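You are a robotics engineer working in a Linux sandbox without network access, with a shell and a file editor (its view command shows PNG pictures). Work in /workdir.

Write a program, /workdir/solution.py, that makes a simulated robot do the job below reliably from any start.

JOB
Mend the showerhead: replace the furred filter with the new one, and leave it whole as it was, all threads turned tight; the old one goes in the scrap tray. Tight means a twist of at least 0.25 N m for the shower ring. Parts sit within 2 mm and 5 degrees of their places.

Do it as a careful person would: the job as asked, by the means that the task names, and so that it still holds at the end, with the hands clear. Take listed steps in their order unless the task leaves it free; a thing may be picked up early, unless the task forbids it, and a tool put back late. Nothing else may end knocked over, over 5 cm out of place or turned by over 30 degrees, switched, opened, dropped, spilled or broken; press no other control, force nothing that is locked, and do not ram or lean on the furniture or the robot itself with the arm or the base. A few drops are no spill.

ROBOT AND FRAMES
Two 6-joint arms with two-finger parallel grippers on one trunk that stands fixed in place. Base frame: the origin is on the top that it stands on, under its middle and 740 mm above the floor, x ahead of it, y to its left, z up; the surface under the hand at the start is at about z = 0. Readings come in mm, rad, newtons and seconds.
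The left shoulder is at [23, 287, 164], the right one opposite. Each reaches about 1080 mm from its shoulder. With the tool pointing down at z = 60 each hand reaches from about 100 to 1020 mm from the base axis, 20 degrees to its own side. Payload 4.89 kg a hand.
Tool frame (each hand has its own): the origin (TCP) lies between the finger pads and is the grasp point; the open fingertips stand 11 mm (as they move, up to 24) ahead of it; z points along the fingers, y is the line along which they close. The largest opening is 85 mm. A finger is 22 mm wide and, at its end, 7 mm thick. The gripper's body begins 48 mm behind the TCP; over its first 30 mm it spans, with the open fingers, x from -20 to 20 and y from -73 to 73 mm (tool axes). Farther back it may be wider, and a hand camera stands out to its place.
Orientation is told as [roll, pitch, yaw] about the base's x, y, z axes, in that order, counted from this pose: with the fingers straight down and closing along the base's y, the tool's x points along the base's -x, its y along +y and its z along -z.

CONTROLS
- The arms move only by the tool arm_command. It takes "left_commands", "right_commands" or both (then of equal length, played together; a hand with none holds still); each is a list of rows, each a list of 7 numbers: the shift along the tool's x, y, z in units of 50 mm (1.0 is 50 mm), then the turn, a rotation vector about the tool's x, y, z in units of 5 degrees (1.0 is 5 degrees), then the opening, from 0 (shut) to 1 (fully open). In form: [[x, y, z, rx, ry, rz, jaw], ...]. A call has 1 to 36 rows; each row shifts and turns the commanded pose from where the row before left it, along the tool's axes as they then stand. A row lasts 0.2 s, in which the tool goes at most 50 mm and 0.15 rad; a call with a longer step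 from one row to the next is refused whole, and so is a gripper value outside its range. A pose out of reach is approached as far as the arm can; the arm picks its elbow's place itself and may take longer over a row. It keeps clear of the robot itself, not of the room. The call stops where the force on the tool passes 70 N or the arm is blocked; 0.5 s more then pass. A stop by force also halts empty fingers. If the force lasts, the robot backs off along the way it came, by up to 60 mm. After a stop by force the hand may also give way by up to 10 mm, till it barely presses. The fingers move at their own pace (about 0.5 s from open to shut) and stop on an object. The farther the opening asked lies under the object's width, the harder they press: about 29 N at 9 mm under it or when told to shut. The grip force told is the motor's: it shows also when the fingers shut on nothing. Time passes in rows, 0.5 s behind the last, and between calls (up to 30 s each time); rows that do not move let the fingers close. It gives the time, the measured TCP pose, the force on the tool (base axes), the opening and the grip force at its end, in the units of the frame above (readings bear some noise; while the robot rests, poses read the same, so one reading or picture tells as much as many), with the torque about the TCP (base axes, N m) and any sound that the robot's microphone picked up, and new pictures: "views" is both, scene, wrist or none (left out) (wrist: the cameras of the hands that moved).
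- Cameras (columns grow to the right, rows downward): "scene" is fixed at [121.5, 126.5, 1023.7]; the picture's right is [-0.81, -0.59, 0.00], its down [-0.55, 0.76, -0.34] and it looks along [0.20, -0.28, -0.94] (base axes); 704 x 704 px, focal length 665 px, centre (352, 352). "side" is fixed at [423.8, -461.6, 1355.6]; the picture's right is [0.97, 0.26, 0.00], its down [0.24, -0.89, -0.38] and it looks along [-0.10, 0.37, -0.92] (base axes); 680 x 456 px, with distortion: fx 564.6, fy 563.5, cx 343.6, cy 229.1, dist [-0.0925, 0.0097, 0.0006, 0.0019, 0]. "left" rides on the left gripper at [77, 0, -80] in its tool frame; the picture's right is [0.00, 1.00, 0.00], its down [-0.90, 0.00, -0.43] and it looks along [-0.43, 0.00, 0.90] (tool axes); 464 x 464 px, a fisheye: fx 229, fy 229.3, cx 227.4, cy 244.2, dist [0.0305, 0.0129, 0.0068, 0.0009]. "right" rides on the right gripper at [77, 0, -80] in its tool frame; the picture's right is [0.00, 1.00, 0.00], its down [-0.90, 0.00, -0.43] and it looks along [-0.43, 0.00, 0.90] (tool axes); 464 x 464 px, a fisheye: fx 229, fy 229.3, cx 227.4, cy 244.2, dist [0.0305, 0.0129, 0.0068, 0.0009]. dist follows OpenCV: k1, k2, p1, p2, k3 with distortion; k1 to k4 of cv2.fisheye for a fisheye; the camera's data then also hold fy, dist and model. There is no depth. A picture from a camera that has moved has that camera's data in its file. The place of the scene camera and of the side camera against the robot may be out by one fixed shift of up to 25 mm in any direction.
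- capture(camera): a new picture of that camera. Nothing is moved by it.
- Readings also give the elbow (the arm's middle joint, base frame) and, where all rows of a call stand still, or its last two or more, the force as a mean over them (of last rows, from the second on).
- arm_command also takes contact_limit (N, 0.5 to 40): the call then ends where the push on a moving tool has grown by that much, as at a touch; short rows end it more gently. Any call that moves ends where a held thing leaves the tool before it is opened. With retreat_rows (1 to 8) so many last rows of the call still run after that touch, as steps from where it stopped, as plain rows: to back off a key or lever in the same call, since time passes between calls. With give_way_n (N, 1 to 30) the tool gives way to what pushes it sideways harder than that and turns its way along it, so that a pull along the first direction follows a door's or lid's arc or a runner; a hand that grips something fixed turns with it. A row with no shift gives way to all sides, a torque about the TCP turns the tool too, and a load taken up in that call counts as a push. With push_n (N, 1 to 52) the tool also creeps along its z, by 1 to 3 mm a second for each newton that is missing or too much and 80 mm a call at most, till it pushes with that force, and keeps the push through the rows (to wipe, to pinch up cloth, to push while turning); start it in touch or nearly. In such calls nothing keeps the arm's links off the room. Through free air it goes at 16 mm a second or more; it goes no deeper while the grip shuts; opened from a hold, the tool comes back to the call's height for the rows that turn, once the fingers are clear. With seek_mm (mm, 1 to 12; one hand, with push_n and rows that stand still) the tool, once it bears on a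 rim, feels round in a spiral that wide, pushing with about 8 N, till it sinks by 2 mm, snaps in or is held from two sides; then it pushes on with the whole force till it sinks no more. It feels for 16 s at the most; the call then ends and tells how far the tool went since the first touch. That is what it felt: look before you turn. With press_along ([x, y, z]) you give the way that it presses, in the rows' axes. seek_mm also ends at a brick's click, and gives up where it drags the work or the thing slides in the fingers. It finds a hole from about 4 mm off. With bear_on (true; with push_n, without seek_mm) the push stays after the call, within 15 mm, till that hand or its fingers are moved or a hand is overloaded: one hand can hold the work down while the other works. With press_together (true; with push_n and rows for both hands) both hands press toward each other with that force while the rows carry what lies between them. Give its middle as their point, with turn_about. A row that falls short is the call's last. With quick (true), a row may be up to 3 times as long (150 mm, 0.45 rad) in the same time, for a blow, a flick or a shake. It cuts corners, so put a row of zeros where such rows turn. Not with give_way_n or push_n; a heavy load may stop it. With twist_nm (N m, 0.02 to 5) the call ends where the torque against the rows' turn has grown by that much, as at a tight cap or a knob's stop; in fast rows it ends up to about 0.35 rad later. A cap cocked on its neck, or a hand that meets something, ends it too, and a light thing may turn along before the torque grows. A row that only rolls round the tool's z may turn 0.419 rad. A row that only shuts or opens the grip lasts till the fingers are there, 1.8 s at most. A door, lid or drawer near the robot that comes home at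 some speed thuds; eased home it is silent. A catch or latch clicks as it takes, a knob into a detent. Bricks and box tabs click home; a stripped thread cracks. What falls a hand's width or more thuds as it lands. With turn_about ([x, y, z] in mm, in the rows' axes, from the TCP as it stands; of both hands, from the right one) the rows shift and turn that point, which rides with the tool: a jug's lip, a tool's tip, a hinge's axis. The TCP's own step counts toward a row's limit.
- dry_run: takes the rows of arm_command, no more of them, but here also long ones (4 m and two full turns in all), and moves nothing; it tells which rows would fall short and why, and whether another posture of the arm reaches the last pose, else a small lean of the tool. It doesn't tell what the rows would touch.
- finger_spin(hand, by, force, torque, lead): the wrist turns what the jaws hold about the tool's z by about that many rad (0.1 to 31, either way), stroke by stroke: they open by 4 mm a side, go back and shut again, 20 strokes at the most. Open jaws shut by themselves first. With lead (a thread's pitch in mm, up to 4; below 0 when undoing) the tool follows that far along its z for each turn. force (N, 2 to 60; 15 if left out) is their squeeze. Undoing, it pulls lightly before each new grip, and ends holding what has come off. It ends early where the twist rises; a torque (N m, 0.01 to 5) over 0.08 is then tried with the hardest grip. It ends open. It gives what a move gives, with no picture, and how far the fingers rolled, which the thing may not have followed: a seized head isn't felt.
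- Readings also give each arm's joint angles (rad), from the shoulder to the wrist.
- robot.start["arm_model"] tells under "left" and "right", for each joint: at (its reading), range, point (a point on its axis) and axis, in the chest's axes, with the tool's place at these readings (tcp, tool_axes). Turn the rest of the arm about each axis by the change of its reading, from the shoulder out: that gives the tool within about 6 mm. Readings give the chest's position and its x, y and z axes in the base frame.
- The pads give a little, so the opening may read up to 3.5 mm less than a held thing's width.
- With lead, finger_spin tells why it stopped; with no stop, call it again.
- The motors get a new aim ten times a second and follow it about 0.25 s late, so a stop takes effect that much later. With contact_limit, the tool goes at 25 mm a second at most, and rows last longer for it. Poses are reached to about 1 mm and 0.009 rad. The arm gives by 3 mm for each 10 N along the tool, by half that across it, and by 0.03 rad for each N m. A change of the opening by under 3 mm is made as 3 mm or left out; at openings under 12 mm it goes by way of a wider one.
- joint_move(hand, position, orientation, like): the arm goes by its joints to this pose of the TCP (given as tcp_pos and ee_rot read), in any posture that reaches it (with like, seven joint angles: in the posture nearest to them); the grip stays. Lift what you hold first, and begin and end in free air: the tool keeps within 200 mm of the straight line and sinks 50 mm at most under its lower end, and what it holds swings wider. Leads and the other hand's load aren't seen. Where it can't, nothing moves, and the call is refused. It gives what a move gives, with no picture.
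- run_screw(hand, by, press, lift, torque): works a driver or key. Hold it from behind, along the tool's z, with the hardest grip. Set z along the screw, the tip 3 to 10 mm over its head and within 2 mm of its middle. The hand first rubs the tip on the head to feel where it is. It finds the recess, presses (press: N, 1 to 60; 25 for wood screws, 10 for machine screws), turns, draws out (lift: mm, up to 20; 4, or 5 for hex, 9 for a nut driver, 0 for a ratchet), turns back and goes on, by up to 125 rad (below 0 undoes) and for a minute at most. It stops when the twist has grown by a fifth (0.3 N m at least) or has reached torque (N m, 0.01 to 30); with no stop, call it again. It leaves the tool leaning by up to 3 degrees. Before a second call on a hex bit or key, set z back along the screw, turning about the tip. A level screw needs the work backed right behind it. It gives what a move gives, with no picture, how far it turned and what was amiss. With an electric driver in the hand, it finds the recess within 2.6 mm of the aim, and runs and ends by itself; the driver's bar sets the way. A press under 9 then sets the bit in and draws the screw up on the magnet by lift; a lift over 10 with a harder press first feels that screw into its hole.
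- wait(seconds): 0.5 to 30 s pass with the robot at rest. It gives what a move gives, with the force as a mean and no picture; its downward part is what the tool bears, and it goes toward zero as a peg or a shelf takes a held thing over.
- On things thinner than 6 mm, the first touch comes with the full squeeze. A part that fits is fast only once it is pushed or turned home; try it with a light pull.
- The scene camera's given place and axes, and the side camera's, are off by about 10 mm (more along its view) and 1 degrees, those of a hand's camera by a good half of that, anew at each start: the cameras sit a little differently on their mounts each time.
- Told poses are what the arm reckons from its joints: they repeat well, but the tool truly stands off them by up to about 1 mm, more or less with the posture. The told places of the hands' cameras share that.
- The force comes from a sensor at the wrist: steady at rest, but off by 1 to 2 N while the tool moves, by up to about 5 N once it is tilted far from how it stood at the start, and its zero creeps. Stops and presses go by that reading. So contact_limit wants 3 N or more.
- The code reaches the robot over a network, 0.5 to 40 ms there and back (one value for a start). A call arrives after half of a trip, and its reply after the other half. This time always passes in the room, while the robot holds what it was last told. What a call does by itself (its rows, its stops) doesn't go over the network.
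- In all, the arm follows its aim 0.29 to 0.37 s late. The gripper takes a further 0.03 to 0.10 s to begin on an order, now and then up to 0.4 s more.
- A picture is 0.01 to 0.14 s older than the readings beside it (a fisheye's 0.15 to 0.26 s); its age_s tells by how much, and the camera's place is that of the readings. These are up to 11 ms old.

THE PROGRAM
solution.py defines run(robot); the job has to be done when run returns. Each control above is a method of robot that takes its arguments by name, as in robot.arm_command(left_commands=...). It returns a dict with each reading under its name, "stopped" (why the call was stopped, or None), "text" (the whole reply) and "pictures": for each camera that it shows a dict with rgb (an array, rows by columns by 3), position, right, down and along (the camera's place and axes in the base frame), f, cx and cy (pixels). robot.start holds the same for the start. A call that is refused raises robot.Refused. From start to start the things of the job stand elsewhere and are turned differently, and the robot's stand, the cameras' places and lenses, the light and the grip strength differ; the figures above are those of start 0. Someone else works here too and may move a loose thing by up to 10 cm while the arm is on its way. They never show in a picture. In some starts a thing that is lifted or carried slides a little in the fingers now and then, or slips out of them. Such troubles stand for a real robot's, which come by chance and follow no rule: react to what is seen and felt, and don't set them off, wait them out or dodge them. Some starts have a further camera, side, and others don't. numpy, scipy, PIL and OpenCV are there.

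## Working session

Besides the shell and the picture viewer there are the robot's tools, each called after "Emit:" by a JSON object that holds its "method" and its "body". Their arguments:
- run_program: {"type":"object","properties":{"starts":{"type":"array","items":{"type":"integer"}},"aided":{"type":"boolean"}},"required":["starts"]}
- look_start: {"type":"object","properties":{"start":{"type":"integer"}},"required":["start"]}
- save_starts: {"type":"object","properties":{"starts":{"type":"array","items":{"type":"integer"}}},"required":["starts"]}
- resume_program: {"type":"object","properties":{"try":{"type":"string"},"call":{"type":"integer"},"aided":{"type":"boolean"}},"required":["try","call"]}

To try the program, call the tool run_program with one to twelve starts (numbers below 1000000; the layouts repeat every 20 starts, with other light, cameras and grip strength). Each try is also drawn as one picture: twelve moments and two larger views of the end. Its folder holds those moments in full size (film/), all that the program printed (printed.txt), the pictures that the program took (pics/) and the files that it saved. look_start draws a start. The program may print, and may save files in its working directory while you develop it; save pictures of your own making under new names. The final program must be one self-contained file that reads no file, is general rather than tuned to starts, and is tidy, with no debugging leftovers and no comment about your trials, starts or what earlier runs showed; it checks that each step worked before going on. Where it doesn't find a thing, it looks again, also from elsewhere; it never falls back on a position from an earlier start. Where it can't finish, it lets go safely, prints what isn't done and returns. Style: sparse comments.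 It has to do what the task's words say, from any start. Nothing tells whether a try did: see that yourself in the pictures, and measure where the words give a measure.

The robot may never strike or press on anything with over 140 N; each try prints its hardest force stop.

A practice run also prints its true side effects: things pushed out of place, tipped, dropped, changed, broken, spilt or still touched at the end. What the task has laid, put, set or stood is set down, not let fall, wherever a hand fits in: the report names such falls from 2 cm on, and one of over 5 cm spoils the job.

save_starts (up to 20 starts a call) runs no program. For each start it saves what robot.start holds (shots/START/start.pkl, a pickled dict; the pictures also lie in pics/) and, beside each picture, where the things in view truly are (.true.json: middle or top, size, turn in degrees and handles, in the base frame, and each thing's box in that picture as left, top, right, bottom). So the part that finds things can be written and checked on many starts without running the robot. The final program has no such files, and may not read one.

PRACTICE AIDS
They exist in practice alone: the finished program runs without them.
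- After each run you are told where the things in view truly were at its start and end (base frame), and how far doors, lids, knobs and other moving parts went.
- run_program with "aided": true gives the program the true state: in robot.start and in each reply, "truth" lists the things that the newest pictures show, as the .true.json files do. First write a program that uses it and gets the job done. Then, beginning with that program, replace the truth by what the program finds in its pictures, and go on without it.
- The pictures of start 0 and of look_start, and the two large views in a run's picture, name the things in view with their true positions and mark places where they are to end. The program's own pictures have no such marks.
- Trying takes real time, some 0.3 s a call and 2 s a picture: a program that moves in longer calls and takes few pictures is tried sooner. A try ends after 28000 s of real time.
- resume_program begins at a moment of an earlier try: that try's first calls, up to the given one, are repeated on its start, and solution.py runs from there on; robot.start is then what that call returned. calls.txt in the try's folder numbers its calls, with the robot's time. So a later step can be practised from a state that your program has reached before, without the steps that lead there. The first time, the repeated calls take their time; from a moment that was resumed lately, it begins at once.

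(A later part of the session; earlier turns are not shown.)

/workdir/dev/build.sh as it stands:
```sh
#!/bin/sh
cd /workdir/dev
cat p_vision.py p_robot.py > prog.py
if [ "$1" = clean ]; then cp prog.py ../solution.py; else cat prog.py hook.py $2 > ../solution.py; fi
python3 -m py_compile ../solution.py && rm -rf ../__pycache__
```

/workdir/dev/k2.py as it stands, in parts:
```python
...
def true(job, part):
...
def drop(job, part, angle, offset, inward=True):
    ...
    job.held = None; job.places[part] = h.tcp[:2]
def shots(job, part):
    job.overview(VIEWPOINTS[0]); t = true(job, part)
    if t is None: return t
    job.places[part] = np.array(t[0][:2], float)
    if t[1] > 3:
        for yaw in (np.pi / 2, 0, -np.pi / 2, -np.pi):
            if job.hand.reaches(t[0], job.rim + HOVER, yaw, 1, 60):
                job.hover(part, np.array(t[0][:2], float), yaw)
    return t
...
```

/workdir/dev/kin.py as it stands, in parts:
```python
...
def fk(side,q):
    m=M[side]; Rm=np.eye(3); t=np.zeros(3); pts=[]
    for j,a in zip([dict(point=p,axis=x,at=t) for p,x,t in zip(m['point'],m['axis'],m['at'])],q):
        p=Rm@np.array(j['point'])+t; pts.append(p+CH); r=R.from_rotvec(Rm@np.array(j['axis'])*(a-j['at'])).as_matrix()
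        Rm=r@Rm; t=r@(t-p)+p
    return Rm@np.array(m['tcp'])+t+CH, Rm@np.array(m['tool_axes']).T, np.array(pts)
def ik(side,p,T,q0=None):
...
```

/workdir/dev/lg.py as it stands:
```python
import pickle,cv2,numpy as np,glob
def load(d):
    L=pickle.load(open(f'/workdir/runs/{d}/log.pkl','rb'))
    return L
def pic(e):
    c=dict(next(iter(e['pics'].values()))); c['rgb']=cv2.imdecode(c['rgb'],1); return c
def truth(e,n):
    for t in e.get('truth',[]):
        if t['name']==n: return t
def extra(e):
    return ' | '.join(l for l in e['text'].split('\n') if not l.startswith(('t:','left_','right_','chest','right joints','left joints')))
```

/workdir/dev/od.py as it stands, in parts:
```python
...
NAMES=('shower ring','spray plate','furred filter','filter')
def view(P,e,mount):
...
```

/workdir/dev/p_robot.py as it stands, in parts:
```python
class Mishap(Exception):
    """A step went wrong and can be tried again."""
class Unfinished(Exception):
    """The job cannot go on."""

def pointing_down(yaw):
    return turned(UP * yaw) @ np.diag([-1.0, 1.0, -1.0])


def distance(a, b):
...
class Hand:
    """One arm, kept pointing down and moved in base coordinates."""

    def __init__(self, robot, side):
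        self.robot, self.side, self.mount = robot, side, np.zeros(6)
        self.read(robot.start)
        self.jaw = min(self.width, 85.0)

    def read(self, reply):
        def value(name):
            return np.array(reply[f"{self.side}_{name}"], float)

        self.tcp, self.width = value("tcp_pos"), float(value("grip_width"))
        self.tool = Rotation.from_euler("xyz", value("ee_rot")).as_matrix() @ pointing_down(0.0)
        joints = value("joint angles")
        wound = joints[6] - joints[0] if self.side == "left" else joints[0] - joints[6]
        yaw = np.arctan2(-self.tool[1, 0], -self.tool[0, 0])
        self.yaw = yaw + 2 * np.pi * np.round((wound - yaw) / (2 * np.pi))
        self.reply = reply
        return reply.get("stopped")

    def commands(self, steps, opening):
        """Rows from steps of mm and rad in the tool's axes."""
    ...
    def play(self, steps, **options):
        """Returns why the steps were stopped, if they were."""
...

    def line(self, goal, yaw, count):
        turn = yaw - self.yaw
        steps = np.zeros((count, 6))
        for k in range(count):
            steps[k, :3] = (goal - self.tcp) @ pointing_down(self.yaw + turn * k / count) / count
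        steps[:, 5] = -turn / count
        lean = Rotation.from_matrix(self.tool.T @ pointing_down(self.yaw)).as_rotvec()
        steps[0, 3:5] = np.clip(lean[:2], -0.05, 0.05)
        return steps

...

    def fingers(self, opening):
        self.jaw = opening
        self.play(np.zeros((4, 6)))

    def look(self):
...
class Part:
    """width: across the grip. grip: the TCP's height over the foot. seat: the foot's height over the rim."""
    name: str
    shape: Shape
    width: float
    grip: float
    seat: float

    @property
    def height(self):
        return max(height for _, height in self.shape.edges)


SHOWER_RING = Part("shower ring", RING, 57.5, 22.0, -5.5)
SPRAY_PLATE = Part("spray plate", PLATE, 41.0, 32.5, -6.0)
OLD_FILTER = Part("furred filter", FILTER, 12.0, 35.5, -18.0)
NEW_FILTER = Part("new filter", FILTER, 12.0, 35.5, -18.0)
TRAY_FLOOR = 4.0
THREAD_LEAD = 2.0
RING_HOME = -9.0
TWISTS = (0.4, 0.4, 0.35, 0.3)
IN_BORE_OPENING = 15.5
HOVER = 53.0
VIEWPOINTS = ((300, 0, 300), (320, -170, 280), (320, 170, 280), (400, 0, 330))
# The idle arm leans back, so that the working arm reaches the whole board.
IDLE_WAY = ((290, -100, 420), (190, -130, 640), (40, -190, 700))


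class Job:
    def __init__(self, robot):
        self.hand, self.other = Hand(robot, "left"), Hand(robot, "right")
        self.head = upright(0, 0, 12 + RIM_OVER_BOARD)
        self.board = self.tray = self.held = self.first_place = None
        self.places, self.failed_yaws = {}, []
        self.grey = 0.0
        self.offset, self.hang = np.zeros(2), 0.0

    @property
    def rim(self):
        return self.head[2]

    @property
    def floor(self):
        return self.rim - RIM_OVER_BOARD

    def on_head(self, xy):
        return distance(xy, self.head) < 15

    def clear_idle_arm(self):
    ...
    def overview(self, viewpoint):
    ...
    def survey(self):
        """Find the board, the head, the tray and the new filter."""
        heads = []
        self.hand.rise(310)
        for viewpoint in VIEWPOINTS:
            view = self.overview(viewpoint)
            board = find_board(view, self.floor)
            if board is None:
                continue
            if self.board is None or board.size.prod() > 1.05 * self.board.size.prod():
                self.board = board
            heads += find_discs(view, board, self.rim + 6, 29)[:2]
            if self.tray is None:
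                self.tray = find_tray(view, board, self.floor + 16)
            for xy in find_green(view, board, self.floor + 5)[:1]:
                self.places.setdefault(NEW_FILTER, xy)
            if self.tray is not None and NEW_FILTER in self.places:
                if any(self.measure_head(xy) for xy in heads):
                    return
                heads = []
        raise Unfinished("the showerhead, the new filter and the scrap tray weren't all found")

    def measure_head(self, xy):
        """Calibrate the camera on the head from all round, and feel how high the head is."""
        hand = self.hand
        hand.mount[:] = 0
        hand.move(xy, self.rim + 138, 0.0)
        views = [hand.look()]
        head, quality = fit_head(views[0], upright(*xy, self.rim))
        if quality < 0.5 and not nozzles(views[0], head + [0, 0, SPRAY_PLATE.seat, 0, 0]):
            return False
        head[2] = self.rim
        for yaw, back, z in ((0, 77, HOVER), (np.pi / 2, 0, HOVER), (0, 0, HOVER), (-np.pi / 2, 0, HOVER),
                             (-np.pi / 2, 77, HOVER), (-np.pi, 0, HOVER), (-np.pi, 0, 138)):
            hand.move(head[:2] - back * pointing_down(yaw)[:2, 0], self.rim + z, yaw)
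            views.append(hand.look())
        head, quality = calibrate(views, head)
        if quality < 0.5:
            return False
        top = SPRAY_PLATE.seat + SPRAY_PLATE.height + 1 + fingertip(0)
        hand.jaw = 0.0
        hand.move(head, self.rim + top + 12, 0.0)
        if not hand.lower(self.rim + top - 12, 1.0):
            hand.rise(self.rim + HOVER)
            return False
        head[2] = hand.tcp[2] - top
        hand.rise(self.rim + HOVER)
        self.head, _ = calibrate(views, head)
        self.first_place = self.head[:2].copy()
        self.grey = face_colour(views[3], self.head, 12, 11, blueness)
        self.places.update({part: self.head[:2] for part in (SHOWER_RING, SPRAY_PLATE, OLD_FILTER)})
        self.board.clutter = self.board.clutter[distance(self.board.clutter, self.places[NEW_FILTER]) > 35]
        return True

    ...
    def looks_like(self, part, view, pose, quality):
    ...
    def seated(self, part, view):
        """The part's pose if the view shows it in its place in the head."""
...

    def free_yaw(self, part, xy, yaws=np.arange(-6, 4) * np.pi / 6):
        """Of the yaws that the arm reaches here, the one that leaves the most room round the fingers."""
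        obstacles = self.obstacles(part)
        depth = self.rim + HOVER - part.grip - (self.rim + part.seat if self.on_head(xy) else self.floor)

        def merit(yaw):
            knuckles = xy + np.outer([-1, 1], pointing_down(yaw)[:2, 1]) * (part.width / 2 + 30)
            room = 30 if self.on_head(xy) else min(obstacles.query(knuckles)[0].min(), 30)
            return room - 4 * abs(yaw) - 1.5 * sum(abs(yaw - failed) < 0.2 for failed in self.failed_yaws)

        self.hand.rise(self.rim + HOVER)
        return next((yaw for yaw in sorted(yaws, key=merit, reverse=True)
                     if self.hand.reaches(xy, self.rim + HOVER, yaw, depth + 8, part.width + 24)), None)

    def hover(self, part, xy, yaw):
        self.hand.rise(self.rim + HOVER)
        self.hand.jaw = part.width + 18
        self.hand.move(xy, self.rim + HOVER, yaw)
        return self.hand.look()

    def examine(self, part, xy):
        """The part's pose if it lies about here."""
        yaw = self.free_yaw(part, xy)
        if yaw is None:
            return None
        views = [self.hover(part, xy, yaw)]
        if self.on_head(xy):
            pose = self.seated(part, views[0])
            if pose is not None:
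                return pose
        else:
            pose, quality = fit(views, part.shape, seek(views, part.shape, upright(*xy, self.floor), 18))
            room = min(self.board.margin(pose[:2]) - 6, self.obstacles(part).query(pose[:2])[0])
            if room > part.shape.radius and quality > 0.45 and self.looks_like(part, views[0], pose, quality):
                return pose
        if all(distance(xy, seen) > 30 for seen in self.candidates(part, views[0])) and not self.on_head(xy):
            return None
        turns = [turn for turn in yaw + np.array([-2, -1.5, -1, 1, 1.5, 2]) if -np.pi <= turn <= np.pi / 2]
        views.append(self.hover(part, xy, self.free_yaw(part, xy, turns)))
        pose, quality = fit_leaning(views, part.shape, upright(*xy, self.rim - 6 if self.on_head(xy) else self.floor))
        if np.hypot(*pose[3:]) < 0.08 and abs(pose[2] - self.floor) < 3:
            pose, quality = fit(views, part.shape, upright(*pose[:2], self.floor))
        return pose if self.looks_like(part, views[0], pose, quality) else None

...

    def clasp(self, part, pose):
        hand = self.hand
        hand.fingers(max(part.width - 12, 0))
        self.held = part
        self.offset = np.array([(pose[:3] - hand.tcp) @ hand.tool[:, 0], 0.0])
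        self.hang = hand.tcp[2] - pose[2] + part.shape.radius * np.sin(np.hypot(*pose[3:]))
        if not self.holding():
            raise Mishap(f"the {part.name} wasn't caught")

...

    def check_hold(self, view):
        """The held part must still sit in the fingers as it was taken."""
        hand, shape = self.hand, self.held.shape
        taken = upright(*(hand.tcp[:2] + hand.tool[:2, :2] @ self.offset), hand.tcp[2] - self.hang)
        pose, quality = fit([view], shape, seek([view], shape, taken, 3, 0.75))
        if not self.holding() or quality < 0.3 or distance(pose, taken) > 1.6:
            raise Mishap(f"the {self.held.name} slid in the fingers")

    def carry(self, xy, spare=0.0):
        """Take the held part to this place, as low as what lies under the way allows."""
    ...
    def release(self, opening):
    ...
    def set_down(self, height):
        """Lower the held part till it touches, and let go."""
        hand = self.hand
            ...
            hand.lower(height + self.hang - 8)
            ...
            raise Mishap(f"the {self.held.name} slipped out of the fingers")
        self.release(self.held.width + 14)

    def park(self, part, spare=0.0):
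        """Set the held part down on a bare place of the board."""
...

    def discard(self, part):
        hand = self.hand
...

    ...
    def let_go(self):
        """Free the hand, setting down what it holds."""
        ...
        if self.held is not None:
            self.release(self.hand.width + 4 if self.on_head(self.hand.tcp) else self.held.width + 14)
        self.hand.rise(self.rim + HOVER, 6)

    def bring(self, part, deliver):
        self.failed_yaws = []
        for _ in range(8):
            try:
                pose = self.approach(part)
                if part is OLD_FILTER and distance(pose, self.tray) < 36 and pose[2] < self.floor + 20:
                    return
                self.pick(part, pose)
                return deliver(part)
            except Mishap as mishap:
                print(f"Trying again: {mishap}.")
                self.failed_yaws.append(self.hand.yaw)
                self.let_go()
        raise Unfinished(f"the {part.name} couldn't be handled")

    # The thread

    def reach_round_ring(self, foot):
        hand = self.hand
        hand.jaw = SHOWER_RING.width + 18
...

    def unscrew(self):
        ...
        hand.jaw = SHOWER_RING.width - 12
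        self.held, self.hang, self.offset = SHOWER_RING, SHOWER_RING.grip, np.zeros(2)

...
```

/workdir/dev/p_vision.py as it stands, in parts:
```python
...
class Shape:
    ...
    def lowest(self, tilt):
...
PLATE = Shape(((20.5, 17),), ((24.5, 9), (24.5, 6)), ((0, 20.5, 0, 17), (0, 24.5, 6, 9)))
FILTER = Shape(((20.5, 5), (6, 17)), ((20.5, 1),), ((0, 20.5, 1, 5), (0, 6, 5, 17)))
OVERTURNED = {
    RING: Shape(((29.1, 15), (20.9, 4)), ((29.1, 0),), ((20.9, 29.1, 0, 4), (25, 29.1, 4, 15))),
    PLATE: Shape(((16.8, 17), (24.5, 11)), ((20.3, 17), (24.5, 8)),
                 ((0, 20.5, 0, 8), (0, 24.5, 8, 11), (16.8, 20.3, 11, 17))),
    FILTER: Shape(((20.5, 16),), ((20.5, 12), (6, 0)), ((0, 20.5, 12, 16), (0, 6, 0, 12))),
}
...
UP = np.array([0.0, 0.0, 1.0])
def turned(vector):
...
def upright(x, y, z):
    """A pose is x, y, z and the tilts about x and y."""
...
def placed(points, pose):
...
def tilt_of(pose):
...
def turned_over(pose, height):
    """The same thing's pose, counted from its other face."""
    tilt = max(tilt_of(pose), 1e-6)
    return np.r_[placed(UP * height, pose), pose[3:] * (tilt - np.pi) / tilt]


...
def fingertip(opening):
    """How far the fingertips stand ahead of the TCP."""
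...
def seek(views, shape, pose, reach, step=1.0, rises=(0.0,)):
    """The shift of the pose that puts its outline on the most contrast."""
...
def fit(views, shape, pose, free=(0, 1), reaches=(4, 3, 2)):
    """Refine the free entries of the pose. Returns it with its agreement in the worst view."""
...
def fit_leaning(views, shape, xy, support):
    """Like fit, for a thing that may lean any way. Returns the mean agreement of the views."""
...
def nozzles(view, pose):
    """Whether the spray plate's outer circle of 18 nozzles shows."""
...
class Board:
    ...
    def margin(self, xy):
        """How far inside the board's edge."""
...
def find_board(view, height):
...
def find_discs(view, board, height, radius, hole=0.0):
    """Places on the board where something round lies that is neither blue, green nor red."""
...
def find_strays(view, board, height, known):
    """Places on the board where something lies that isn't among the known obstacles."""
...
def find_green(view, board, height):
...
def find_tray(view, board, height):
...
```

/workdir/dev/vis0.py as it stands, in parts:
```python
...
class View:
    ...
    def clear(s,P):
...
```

View /tmp/a.png

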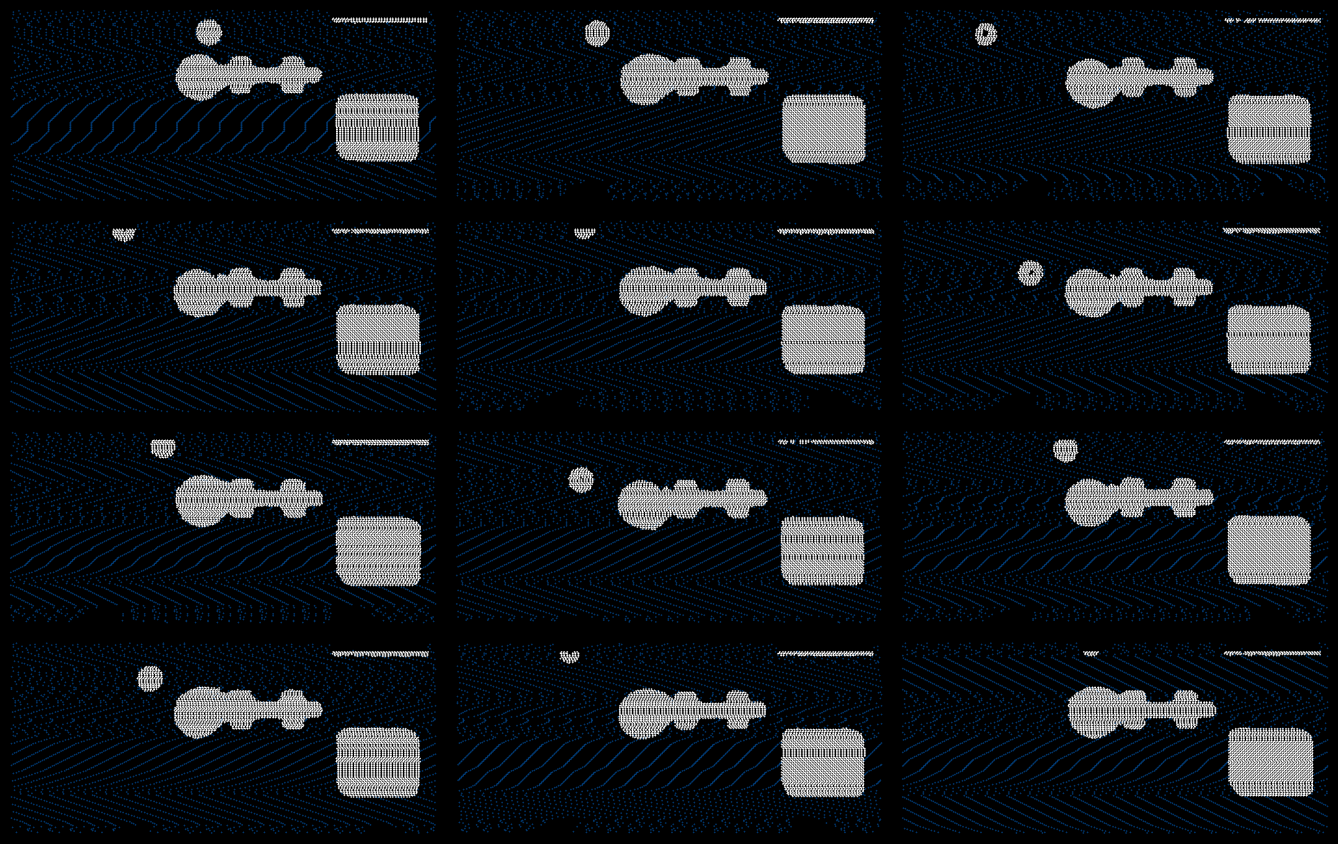

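```bash
cd /workdir/dev; for t in "0.2 0.24" "0.25 0.3"; do set -- $t; sed -i -E "s/self.covered\(plan, [0-9.]+\)/self.covered(plan, $1)/; s/board.covered\(plan, [0-9.]+\)/board.covered(plan, $2)/" p_vision.py; ./build.sh; echo $t; python3 t24.py 0 | sed 's/discs.*strays/ | /' | paste - - - ; done
```

```text
0.2 0.24
0 shower 180 91  |  [ 5. -1.]	1 spray  147 85  |  [ 2. 12.]	2 furred 0 16  | 
3 shower 47 48  |  [-6. -5.]	4 spray  180 78  |  [ 4. -3.]	5 furred 140 62  |  [ 4. -5.]
7 shower 180 84  |  [13. -6.]	8 spray  180 75  |  [ 5. -4.]	9 furred 0 0  | 
11 shower 180 96  |  [  4. -11.]	12 spray  37 47  |  [12. -2.] [ -92. -118.]	13 furred 140 68  |  [ 0. -3.]
15 shower 180 83  |  [ 7. -8.]	16 spray  28 151  |  [ 13. -18.]	17 furred 0 14  | 
18 shower 56 41  |  [17. -3.] [-3. 18.]	19 spray  180 84  |  [ 7. -1.]	20 furred 140 62  |  [11. 21.]
22 shower 180 186  |  [ 3. 23.] [  3. -23.]	23 spray  168 83  |  [ 8. -1.]	24 furred 0 12  | 
26 shower 20 3  | 	27 shower 174 109  |  [  4. -11.]	28 spray  180 84  |  [ 6. -1.]
29 furred 140 86  |  [ 8. -8.]	31 shower 32 54  |  [-1. -2.]	32 spray  18 3  | 
33 shower 0 120  |  [ 7. -1.]	34 spray  171 72  |  [15.  2.] [81.  9.]	35 furred 140 83  |  [-1. -5.] [197. 107.]
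37 shower 59 39  |  [-10. -20.] [-8.  4.]	38 spray  37 48  |  [11. -8.]	39 furred 52 43  |  [-7.  0.]
0.25 0.3
0 shower 180 91  |  [ 7. -1.]	1 spray  147 85  |  [ 1. 12.]	2 furred 0 16  | 
3 shower 47 48  |  [-2.  5.] [ -7. -16.]	4 spray  180 78  |  [ 4. -3.]	5 furred 140 62  |  [ 4. -5.]
7 shower 180 84  |  [14. -8.]	8 spray  180 75  |  [ 5. -4.]	9 furred 0 0  | 
11 shower 180 96  |  [  5. -13.]	12 spray  37 47  |  [11. -2.]	13 furred 140 68  |  [-0. -2.]
15 shower 180 83  |  [ 11. -10.]	16 spray  28 151  |  [ 12. -19.]	17 furred 0 14  | 
18 shower 56 41  |  [17. -3.] [-4. 18.]	19 spray  180 84  |  [ 7. -1.]	20 furred 140 62  |  [ 6. 15.]
22 shower 180 186  |  [ 5. 24.]	23 spray  168 83  |  [ 8. -1.]	24 furred 0 12  | 
26 shower 20 3  | 	27 shower 174 109  |  [  4. -16.]	28 spray  180 84  |  [ 6. -1.] [   7. -134.]
29 furred 140 86  |  [ 8. -8.] [-134.  -49.]	31 shower 32 54  |  [ 3. -3.]	32 spray  18 3  | 
33 shower 0 120  |  [ 6. -1.]	34 spray  171 72  |  [13.  1.]	35 furred 140 83  |  [-1. -5.]
37 shower 59 39  |  [ -9. -20.]	38 spray  37 48  |  [10. -7.]	39 furred 52 43  |  [-6.  2.]
```

```bash
cd /workdir/dev; for t in "0.2 0.17"; do set -- $t; sed -i -E "s/self.covered\(plan, [0-9.]+\)/self.covered(plan, $1)/; s/board.covered\(plan, [0-9.]+\)/board.covered(plan, $2)/" p_vision.py; ./build.sh; echo $t; python3 t24.py 0 | sed 's/discs.*strays/ | /' | paste - - - ; done
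cat > t26.py <<'EOF'
"""flat check on odd poses (must fail)"""
import prog as P
from od import *
C=pickle.load(open('odd.pkl','rb')); SH=(P.RING,P.PLATE,P.FILTER,P.FILTER)
for i,c in enumerate(C):
    if not c['hov']: continue
    fl=c['head'][2]-40; sh=SH[c['k']]; out=[]
    for e in c['hov']:
        v=view(P,e,c['mount']); p,q=P.fit([v],sh,P.seek([v],sh,P.upright(*c['t']['centre'][:2],fl),18))
        out.append(f"{q:.2f}"+('N' if c['k']==1 and P.nozzles(v,p) else ''))
    if c['t']['tilt']>100: print(i,NAMES[c['k']][:6],c['t']['tilt'],*out,end=' || ')
EOF
python3 t26.py
```

```text
0.2 0.17
0 shower 180 91  |  [ 2. -0.]	1 spray  147 85  |  [ 3. 13.]	2 furred 0 16  | 
3 shower 47 48  |  [-7. -5.]	4 spray  180 78  |  [ 4. -3.]	5 furred 140 62  |  [ 4. -5.]
7 shower 180 84  |  [12. -6.]	8 spray  180 75  |  [ 5. -4.]	9 furred 0 0  | 
11 shower 180 96  |  [  4. -10.]	12 spray  37 47  |  [12. -1.]	13 furred 140 68  |  [-0. -2.]
15 shower 180 83  |  [ 6. -7.]	16 spray  28 151  |  [ 14. -19.]	17 furred 0 14  | 
18 shower 56 41  |  [16. -2.] [-2. 18.]	19 spray  180 84  |  [ 8. -1.]	20 furred 140 62  | 
22 shower 180 186  |  [-2.  2.]	23 spray  168 83  |  [ 8. -1.]	24 furred 0 12  | 
26 shower 20 3  | 	27 shower 174 109  |  [  4. -11.]	28 spray  180 84  |  [ 7. -1.]
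29 furred 140 86  |  [ 8. -8.]	31 shower 32 54  |  [-1. -2.]	32 spray  18 3  | 
33 shower 0 120  |  [ 7. -1.]	34 spray  171 72  |  [15.  3.] [77. 10.]	35 furred 140 83  |  [-1. -6.]
37 shower 59 39  |  [-10.  -8.]	38 spray  37 48  |  [11. -8.]	39 furred 52 43  | 
0 shower 180 0.32 0.34 0.30 0.34 || 1 spray  147 0.57 0.41 0.42 0.64 || 4 spray  180 0.92 0.63 0.76 0.89 || 5 furred 140 0.08 0.29 0.31 0.08 || 7 shower 180 0.34 0.29 0.33 0.29 || 8 spray  180 0.84 0.87 0.90 0.87 || 11 shower 180 0.30 0.26 0.31 0.28 || 13 furred 140 0.29 0.08 0.09 0.24 || 14 filter 140 0.08 0.13 0.28 0.24 || 15 shower 180 0.32 0.35 0.30 0.28 || 19 spray  180 0.60 0.92 0.60 0.81 || 20 furred 140 0.15 0.32 0.24 0.17 || 21 filter 140 0.29 0.10 0.30 0.29 || 22 shower 180 0.28 0.30 0.27 0.30 || 23 spray  168 0.58 0.47 0.54 0.69 || 27 shower 174 0.37 0.38 0.47 0.43 || 28 spray  180 0.49 0.78 0.59 0.84 || 29 furred 140 0.06 0.23 0.13 0.10 || 34 spray  171 0.57 0.52 0.54 0.61 || 35 furred 140 0.07 0.08 0.23 0.29 || 
```

```bash
cd /workdir/dev; cp p_robot.py p_robot_v5.py; python3 - <<'EOF'
s=open('p_robot.py').read()
def rep(a,b):
    global s
    assert s.count(a)==1,a
    s=s.replace(a,b)
def between(a,b): return s[s.index(a):s.index(b)]

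rep('''def pointing_down(yaw):
    return turned(UP * yaw) @ np.diag([-1.0, 1.0, -1.0])
''','''def tool_axes(yaw, pitch=0.0):
    """Fingers down at no pitch; a positive pitch swings them towards the camera's side."""
    return turned(UP * yaw) @ np.diag([-1.0, 1.0, -1.0]) @ turned([0, pitch, 0])


def line(start, end, count):
    """Steps in the tool's axes between two stances of x, y, z, yaw and pitch."""
    tools = [tool_axes(*stance[3:]) for stance in np.linspace(start, end, count + 1)]
    return np.array([[*((end - start)[:3] @ a / count), *Rotation.from_matrix(a.T @ b).as_rotvec()]
                     for a, b in zip(tools, tools[1:])])
''')
s=s.replace('pointing_down','tool_axes')
rep('"""One arm, kept pointing down and moved in base coordinates."""','"""One arm, moved in base coordinates."""')
rep('''        yaw = np.arctan2(-self.tool[1, 0], -self.tool[0, 0])
        self.yaw = yaw + 2 * np.pi * np.round((wound - yaw) / (2 * np.pi))
''','''        yaw = np.arctan2(-self.tool[0, 1], self.tool[1, 1])
        self.yaw = yaw + 2 * np.pi * np.round((wound - yaw) / (2 * np.pi))
        self.pitch = np.arctan2(self.tool[2, 0], -self.tool[2, 2])
''')
rep(between('    def line(self','    def fingers('),'''    @property
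    def stance(self):
        return np.r_[self.tcp, self.yaw, self.pitch]

    def reaches(self, opening, *stances):
        way = np.array([self.stance, *stances])
        steps = np.vstack([line(start, end, 10) for start, end in zip(way, way[1:])])
        return "every row is in reach" in self.robot.dry_run(**self.commands(steps, opening))["text"]

    def move(self, xy=None, z=None, yaw=None, pitch=0.0, step=30.0):
        goal = np.r_[self.tcp[:2] if xy is None else xy[:2], self.tcp[2] if z is None else z,
                     self.yaw if yaw is None else yaw, pitch]
        way = goal - self.stance
        steps = line(self.stance, goal, int(np.ceil(max(np.linalg.norm(way[:3]) / step, np.hypot(*way[3:]) / 0.13, 1))))
        steps[0, 3] += np.clip(Rotation.from_matrix(self.tool.T @ tool_axes(self.yaw, self.pitch)).as_rotvec()[0], -0.05, 0.05)
        stopped = self.play(steps)
        left = goal - self.stance
        if stopped or np.linalg.norm(left[:3]) > 12 or np.hypot(*left[3:]) > 0.15:
            raise Mishap(stopped or "the hand didn't get where it was sent")

    def settle(self, xy, z, pitch=0.0):
        self.move(xy, z, pitch=pitch, step=10)
        for _ in range(2):
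            if distance(self.tcp, xy) > 0.45:
                self.move(0.3 * self.tcp[:2] + 0.7 * xy[:2], pitch=pitch)

    def plumb(self, z, step):
        count = int(np.ceil(max(abs(z - self.tcp[2]) / step, 1)))
        return line(self.stance, np.r_[self.tcp[:2], z, self.yaw, self.pitch], count)

    def lower(self, z, step=2.0):
        """Go down to this height, or to a touch."""
        return self.play(self.plumb(z, step), contact_limit=4)

    def rise(self, z, step=10.0):
        if z > self.tcp[2] + 1 and self.play(self.plumb(z, step)):
            raise Mishap("the lift was stopped")

''')
rep('''    seat: float

    @property
    def height(self):
        return max(height for _, height in self.shape.edges)
''','''    seat: float
    waist: float
''')
rep('''"""width: across the grip. grip: the TCP's height over the foot. seat: the foot's height over the rim."""''',
    '''"""width is across the grip; grip (the TCP) and waist are heights over the foot, seat is the foot's over the rim."""''')
rep('57.5, 22.0, -5.5)','57.5, 22.0, -5.5, 7.5)'); rep('41.0, 32.5, -6.0)','41.0, 32.5, -6.0, 7.5)')
s=s.replace('12.0, 35.5, -18.0)','12.0, 35.5, -18.0, 3.0)')
rep('VIEWPOINTS = ((300, 0, 300), (320, -170, 280), (320, 170, 280), (400, 0, 330))','''LEVEL = 0.08
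# A part that leans less than STEEP drops upright when set down; the hand can tip it by the span of TIP_PITCHES.
STEEP = 1.1
TIP_YAW = -np.pi / 2
TIP_PITCHES = (-0.8, 1.27)
VIEWPOINTS = ((300, 0, 300), (320, -170, 280), (400, 150, 300), (400, 0, 330))''')
rep("self.offset, self.hang = np.zeros(2), 0.0","self.offset, self.hang, self.span = np.zeros(2), 0.0, 0.0")
rep('''        return distance(xy, self.head) < 15
''','''        return distance(xy, self.head) < 26

    def support(self, xy):
        return self.rim if self.on_head(xy) else self.floor
''')
# survey
rep(between('        heads = []\n','    def measure_head'),'''        heads, widest = [], None
        self.hand.rise(310)
        for viewpoint in VIEWPOINTS:
            view = self.overview(viewpoint)
            board = find_board(view, self.floor)
            if board is None:
                continue
            if self.board is None or board.size.prod() > 1.05 * self.board.size.prod():
                self.board, widest = board, view
            heads += find_discs(view, board, self.rim + 6, 29)[:2]
            if self.tray is None:
                self.tray = find_tray(view, board, self.floor + 16)
            for xy in find_green(view, board, self.floor + 5)[:1]:
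                self.places.setdefault(NEW_FILTER, xy)
            if self.tray is not None and NEW_FILTER in self.places:
                if any(self.measure_head(xy) for xy in heads):
                    # Once more, now that the camera is calibrated.
                    self.board = find_board(widest, self.floor) or self.board
                    self.board.clutter = self.board.clutter[distance(self.board.clutter, self.places[NEW_FILTER]) > 38]
                    return
                heads = []
        raise Unfinished("the showerhead, the new filter and the scrap tray weren't all found")

''')
rep("        self.board.clutter = self.board.clutter[distance(self.board.clutter, self.places[NEW_FILTER]) > 35]\n","")
rep("SPRAY_PLATE.seat + SPRAY_PLATE.height + 1","SPRAY_PLATE.seat + PLATE.height + 1")
rep(between('    def free_yaw','    def hover'),'''    def free_yaw(self, part, xy, yaws=np.arange(-6, 4) * np.pi / 6):
        """Of the yaws that the arm reaches here, the one that leaves the most room round the fingers."""
        obstacles = self.obstacles(part)
        heights = self.rim + HOVER, (self.rim + part.seat if self.on_head(xy) else self.floor) + part.grip - 8

        def merit(yaw):
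            knuckles = xy + np.outer([-1, 1], tool_axes(yaw)[:2, 1]) * (part.width / 2 + 30)
            room = 30 if self.on_head(xy) else min(obstacles.query(knuckles)[0].min(), 30)
            return room - 4 * abs(yaw) - 1.5 * sum(abs(yaw - failed) < 0.2 for failed in self.failed_yaws)

        self.hand.rise(self.rim + HOVER)
        return next((yaw for yaw in sorted(yaws, key=merit, reverse=True)
                     if self.hand.reaches(part.width + 24, *([*xy, z, yaw, 0] for z in heights))), None)

''')
rep(between('    def examine','    def clasp'),'''    def glance(self, part, xy):
        """The part's pose if it lies about here, flat and free, or sits in the head."""
        yaw = self.free_yaw(part, xy)
        if yaw is None:
            return None
        view = self.hover(part, xy, yaw)
        if self.on_head(xy):
            return self.seated(part, view)
        pose, quality = fit([view], part.shape, seek([view], part.shape, upright(*xy, self.floor), 18))
        room = min(self.board.margin(pose[:2]) - 6, self.obstacles(part).query(pose[:2])[0])
        return pose if room > part.shape.radius and quality > 0.45 and self.looks_like(part, view, pose, quality) else None

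    def study(self, part, xy):
        """The part's pose, however it lies about here."""
        views = [self.hover(part, xy, yaw) for yaw in np.arange(1, -3, -1) * np.pi / 2
                 if self.free_yaw(part, xy, [yaw]) is not None]
        if len(views) < 2:
            return None
        support = self.support(xy) - 6 * self.on_head(xy)
        pose, quality = fit_leaning(views, part.shape, xy, support)
        if quality > 0.6 and any(self.looks_like(part, view, pose, quality) for view in views):
            if tilt_of(pose) < LEVEL and abs(pose[2] - self.floor) < 3:
                pose, _ = fit(views, part.shape, upright(*pose[:2], self.floor))
            return pose
        pose, quality = fit_leaning(views, OVERTURNED[part.shape], xy, support)
        if quality > 0.62 and (part.shape is not FILTER or any(self.looks_like(part, view, pose, quality) for view in views)):
            return turned_over(pose, part.shape.height)
        return None

    def candidates(self, part, view):
        """Where the view suggests that the part may be, nearest to its last place first."""
        if part is NEW_FILTER:
            places = find_green(view, self.board, self.floor + 5)
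        else:
            radius, height = part.shape.clear[0]
            places = find_discs(view, self.board, self.floor + height, radius, 21 if part is SHOWER_RING else 0)
            places += find_strays(view, self.board, self.floor, self.obstacles(part))
        kept = [self.head[:2].copy()]
        for xy in places:
            if min(distance(xy, kept + [at for other, at in self.places.items() if other is not part])) > 20:
                kept.append(xy)
        return sorted(kept, key=lambda xy: distance(xy, self.places[part]) + 40 * self.on_head(xy))

    def sightings(self, part):
        """Look where the part was last, then all over the board."""
        yield self.glance(part, self.places[part])
        for viewpoint in VIEWPOINTS:
            for xy in self.candidates(part, self.overview(viewpoint)):
                yield self.glance(part, xy)
                yield self.study(part, xy)

    def locate(self, part):
        for _ in range(3):
            pose = next((pose for pose in self.sightings(part) if pose is not None), None)
            if pose is None:
                raise Unfinished(f"the {part.name} wasn't found")
            self.places[part] = placed(UP * part.waist, pose)[:2]
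            if distance(pose, self.hand.tcp) < 6 or tilt_of(pose) > LEVEL or self.on_head(pose):
                break
        return pose

    # Handling

    def pick(self, part, pose):
        """Take a level part from above."""
        hand, xy, z = self.hand, pose[:2], pose[2] + part.grip
        if part is SHOWER_RING and self.on_head(xy):
            return self.unscrew()
        hand.move(yaw=self.free_yaw(part, xy))
        if part.shape is FILTER and self.on_head(xy):
            hand.fingers(IN_BORE_OPENING)
        hand.settle(xy, z + 20)
        hand.lower(z)
        if hand.tcp[2] > z + 2.5:
            raise Mishap(f"the fingers met something on their way to the {part.name}")
        self.offset = np.array([(pose[:3] - hand.tcp) @ hand.tool[:, 0], 0.0])
        self.clasp(part, part.width, pose[2])

    def pick_askew(self, part, pose, yaw, pitch=0.0):
        """Take a leaning or overturned part by its widest line, or a filter by its knob where that stands up."""
        hand, tool = self.hand, tool_axes(yaw, pitch)
        if part.shape is FILTER and tilt_of(pose) < STEEP:
            width, tips = part.width, placed(UP * 23, pose) - UP * 11
        else:
            width, tips = 2 * part.shape.radius - 0.7, placed(UP * part.waist, pose) - UP * 8
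            tips[2] = max(tips[2], min(self.support(tips) + 2, tips[2] + 5))
        goal = tips - fingertip(width) * tool[:, 2] + 11 * np.sign(pitch) * tool[:, 0]
        hand.jaw = width + 16
        hand.move(goal, self.rim + HOVER, yaw)
        hand.settle(goal, max(goal[2] + 30, self.rim + 30), pitch)
        hand.lower(goal[2])
        self.clasp(part, width, pose[2] + part.shape.lowest(tilt_of(pose)))

''')
rep(between('    def clasp','    def check_hold'),'''    def clasp(self, part, width, foot):
        hand = self.hand
        hand.fingers(max(width - 12, 0))
        self.held, self.span, self.hang = part, width, hand.tcp[2] - foot
        if not self.holding():
            raise Mishap(f"the {part.name} wasn't caught")

    def holding(self):
        return self.held is not None and abs(self.hand.width - self.span) < 3.5

''')
rep("self.release(self.held.width + 14)\n\n    def park","self.release(self.span + 14)\n\n    def park")
rep("else self.held.width + 14)","else self.span + 14)")
rep("self.held, self.hang, self.offset = SHOWER_RING, SHOWER_RING.grip, np.zeros(2)","self.held, self.span, self.hang, self.offset = SHOWER_RING, SHOWER_RING.width, SHOWER_RING.grip, np.zeros(2)")
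rep('''    def discard(self''','''    def tipping_spot(self, part):
        """A bare place beyond the head, with room for the hand to lean both ways."""
        bare = self.board.bare[self.board.margin(self.board.bare) > 75]
        bare = bare[bare[:, 1] < self.head[1] - 150]
        sweep = bare[:, None] + np.outer(np.linspace(-130, 130, 14), tool_axes(TIP_YAW)[:2, 0])
        room = np.minimum(self.obstacles(part).query(sweep)[0].min(1), 70)
        return bare[np.argmax(room - 0.1 * distance(bare, self.head))]

    def set_right(self, part, pose):
        """Bring a leaning or overturned part a step nearer to lying upright."""
        hand, xy, tilt = self.hand, self.places[part], tilt_of(pose)
        spot = self.tipping_spot(part)
        level = tilt > np.pi - 0.15
        facing = TIP_YAW if level else np.arctan2(pose[3], -pose[4])
        if tilt > STEEP and distance(xy, spot) < 25 and abs(facing - TIP_YAW) < 0.5:
            self.pick_askew(part, pose, facing, TIP_PITCHES[0])
            hand.rise(self.floor + 60)
            hand.move(spot, yaw=TIP_YAW, pitch=min(TIP_PITCHES[0] + tilt, TIP_PITCHES[1]))
            hand.lower(self.floor + 10)
            return self.release(self.span + 20)
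        yaws = facing + np.arange(-2, 3) * np.pi * (1 / 4 if level else 1)
        yaw = self.free_yaw(part, xy, yaws[(yaws > -3.5) & (yaws < 2)])
        if yaw is None:
            raise Unfinished(f"the {part.name} lies out of reach")
        self.pick_askew(part, pose, yaw)
        if tilt < STEEP:
            return self.park(part)
        self.carry(spot)
        hand.move(yaw=TIP_YAW if level or np.cos(yaw - facing) > 0 else -TIP_YAW)
        self.set_down(self.floor)

    def discard(self''')
rep(between('    def bring','    # The thread'),'''    def bring(self, part, deliver):
        self.failed_yaws = []
        for _ in range(12):
            try:
                pose = self.locate(part)
                if part is OLD_FILTER and distance(self.places[part], self.tray) < 36:
                    return
                if tilt_of(pose) > LEVEL:
                    self.set_right(part, pose)
                    continue
                self.pick(part, pose)
                return deliver(part)
            except Mishap as mishap:
                print(f"Trying again: {mishap}.")
                self.failed_yaws.append(self.hand.yaw)
                self.let_go()
        raise Unfinished(f"the {part.name} couldn't be handled")

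''')
open('p_robot.py','w').write(s)
EOF
./build.sh; grep -n "def let_go" -A14 p_robot.py; grep -n "def release" -A16 p_robot.py
```

```text
547:    def let_go(self):
548-        """Free the hand, setting down what it holds."""
549-        if self.holding():
550-            try:
551-                self.park(self.held, spare=6.0)
552-            except Mishap:
553-                if self.holding():
554-                    self.set_down(self.floor)
555-        if self.held is not None:
556-            self.release(self.hand.width + 4 if self.on_head(self.hand.tcp) else self.span + 14)
557-        self.hand.rise(self.rim + HOVER, 6)
558-
559-    def bring(self, part, deliver):
560-        self.failed_yaws = []
561-        for _ in range(12):
424:    def release(self, opening):
425-        part, self.held = self.held, None
426-        self.places[part] = self.hand.tcp[:2]
427-        self.hand.fingers(opening)
428-        self.hand.rise(self.rim + HOVER, 6)
429-
430-    def set_down(self, height):
431-        """Lower the held part till it touches, and let go."""
432-        hand = self.hand
433-        if not hand.lower(height + self.hang + 14, 4):
434-            hand.lower(height + self.hang - 8)
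435-        if not self.holding():
436-            raise Mishap(f"the {self.held.name} slipped out of the fingers")
437-        self.release(self.span + 14)
438-
439-    def park(self, part, spare=0.0):
440-        """Set the held part down on a bare place of the board."""
```

```bash
cd /workdir/dev; python3 - <<'EOF'
s=open('p_robot.py').read()
def rep(a,b):
    global s
    assert s.count(a)==1,a
    s=s.replace(a,b)
def between(a,b): return s[s.index(a):s.index(b)]
rep("    def glance(self, part, xy):","    def glance(self, part, xy, follow=True):")
rep('''        return pose if room > part.shape.radius and quality > 0.45 and self.looks_like(part, view, pose, quality) else None
''','''        if room < part.shape.radius or quality < 0.45 or not self.looks_like(part, view, pose, quality):
            return None
        return self.glance(part, pose[:2], False) if follow and distance(pose, xy) > 6 else pose
''')
rep(between('    def locate','    # Handling'),'''    def locate(self, part):
        for pose in self.sightings(part):
            if pose is not None:
                self.places[part] = placed(UP * part.waist, pose)[:2]
                return pose
        raise Unfinished(f"the {part.name} wasn't found")

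''')
rep('''        hand.settle(goal, max(goal[2] + 30, self.rim + 30), pitch)
        hand.lower(goal[2])
''','''        hand.settle(goal, self.rim + HOVER, pitch)
        self.descend(part, goal[2], 6)
''')
rep('''        hand.lower(z)
        if hand.tcp[2] > z + 2.5:
            raise Mishap(f"the fingers met something on their way to the {part.name}")
''','''        self.descend(part, z, 2.5)
''')
rep('''    def clasp(self''','''    def descend(self, part, z, slack):
        self.hand.lower(z)
        if self.hand.tcp[2] > z + slack:
            raise Mishap(f"the fingers met something on their way to the {part.name}")

    def clasp(self''')
rep("self.tray) < 36","self.tray) < 42")
open('p_robot.py','w').write(s)
s=open('p_vision.py').read()
rep('''    tilt = max(tilt_of(pose), 1e-6)
    return np.r_[placed(UP * height, pose), pose[3:] * (tilt - np.pi) / tilt]
''','''    way, tilt = np.arctan2(pose[4], pose[3]), tilt_of(pose) - np.pi
    return np.r_[placed(UP * height, pose), tilt * np.cos(way), tilt * np.sin(way)]
''')
open('p_vision.py','w').write(s)
s=open('k2.py').read()
s=s[:s.index('def shots(')]+'''
class Dropper(Job):
    def __init__(self, robot):
        super().__init__(robot); self.rng = np.random.default_rng(SEED + int(abs(robot.start['left_tcp_pos'][0] * 10))); self.robot = robot; self.stage = 0
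    def bring(self, part, deliver):
        todo = [self.stage in self.stages]; self.stage += 1
        self.robot.log[0]['mount'], self.robot.log[0]['head'] = self.hand.mount.copy(), self.head.copy()
        def wrapped(p):
            if todo[0]:
                todo[0] = False; inward = self.stage > 3
                if inward: a = np.degrees(np.arctan2(*(self.places[p] - self.head[:2])[::-1]))
                else: a = self.rng.uniform(-90, 20) if p is not OLD_FILTER else self.rng.uniform(50, 75)
                a += self.rng.uniform(-20, 20); o = self.rng.uniform(20, 44)
                drop(self, p, a, o, inward); self.hand.look(); t = true(self, p)
                print('DROP', p.name.split()[0], f'az{a:.0f} o{o:.0f}', t and (int(distance(t[0], self.head)), t[0][2], t[1]))
                raise Mishap('x')
            return deliver(p)
        return super().bring(part, wrapped)
    @property
    def stages(self):
        if not hasattr(self, '_s'): self._s = set(self.rng.permutation(6)[:DROPS].tolist())
        return self._s
    def set_right(self, part, pose):
        super().set_right(part, pose); t = true(self, part)
        print(f'  right {np.degrees(tilt_of(pose)):.0f} ->', t and t[1])
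Job = Dropper
SEED, DROPS = 0, 3
'''
open('k3.py','w').write(s)
EOF
./build.sh dev k3.py
```

```text
(no output)
```

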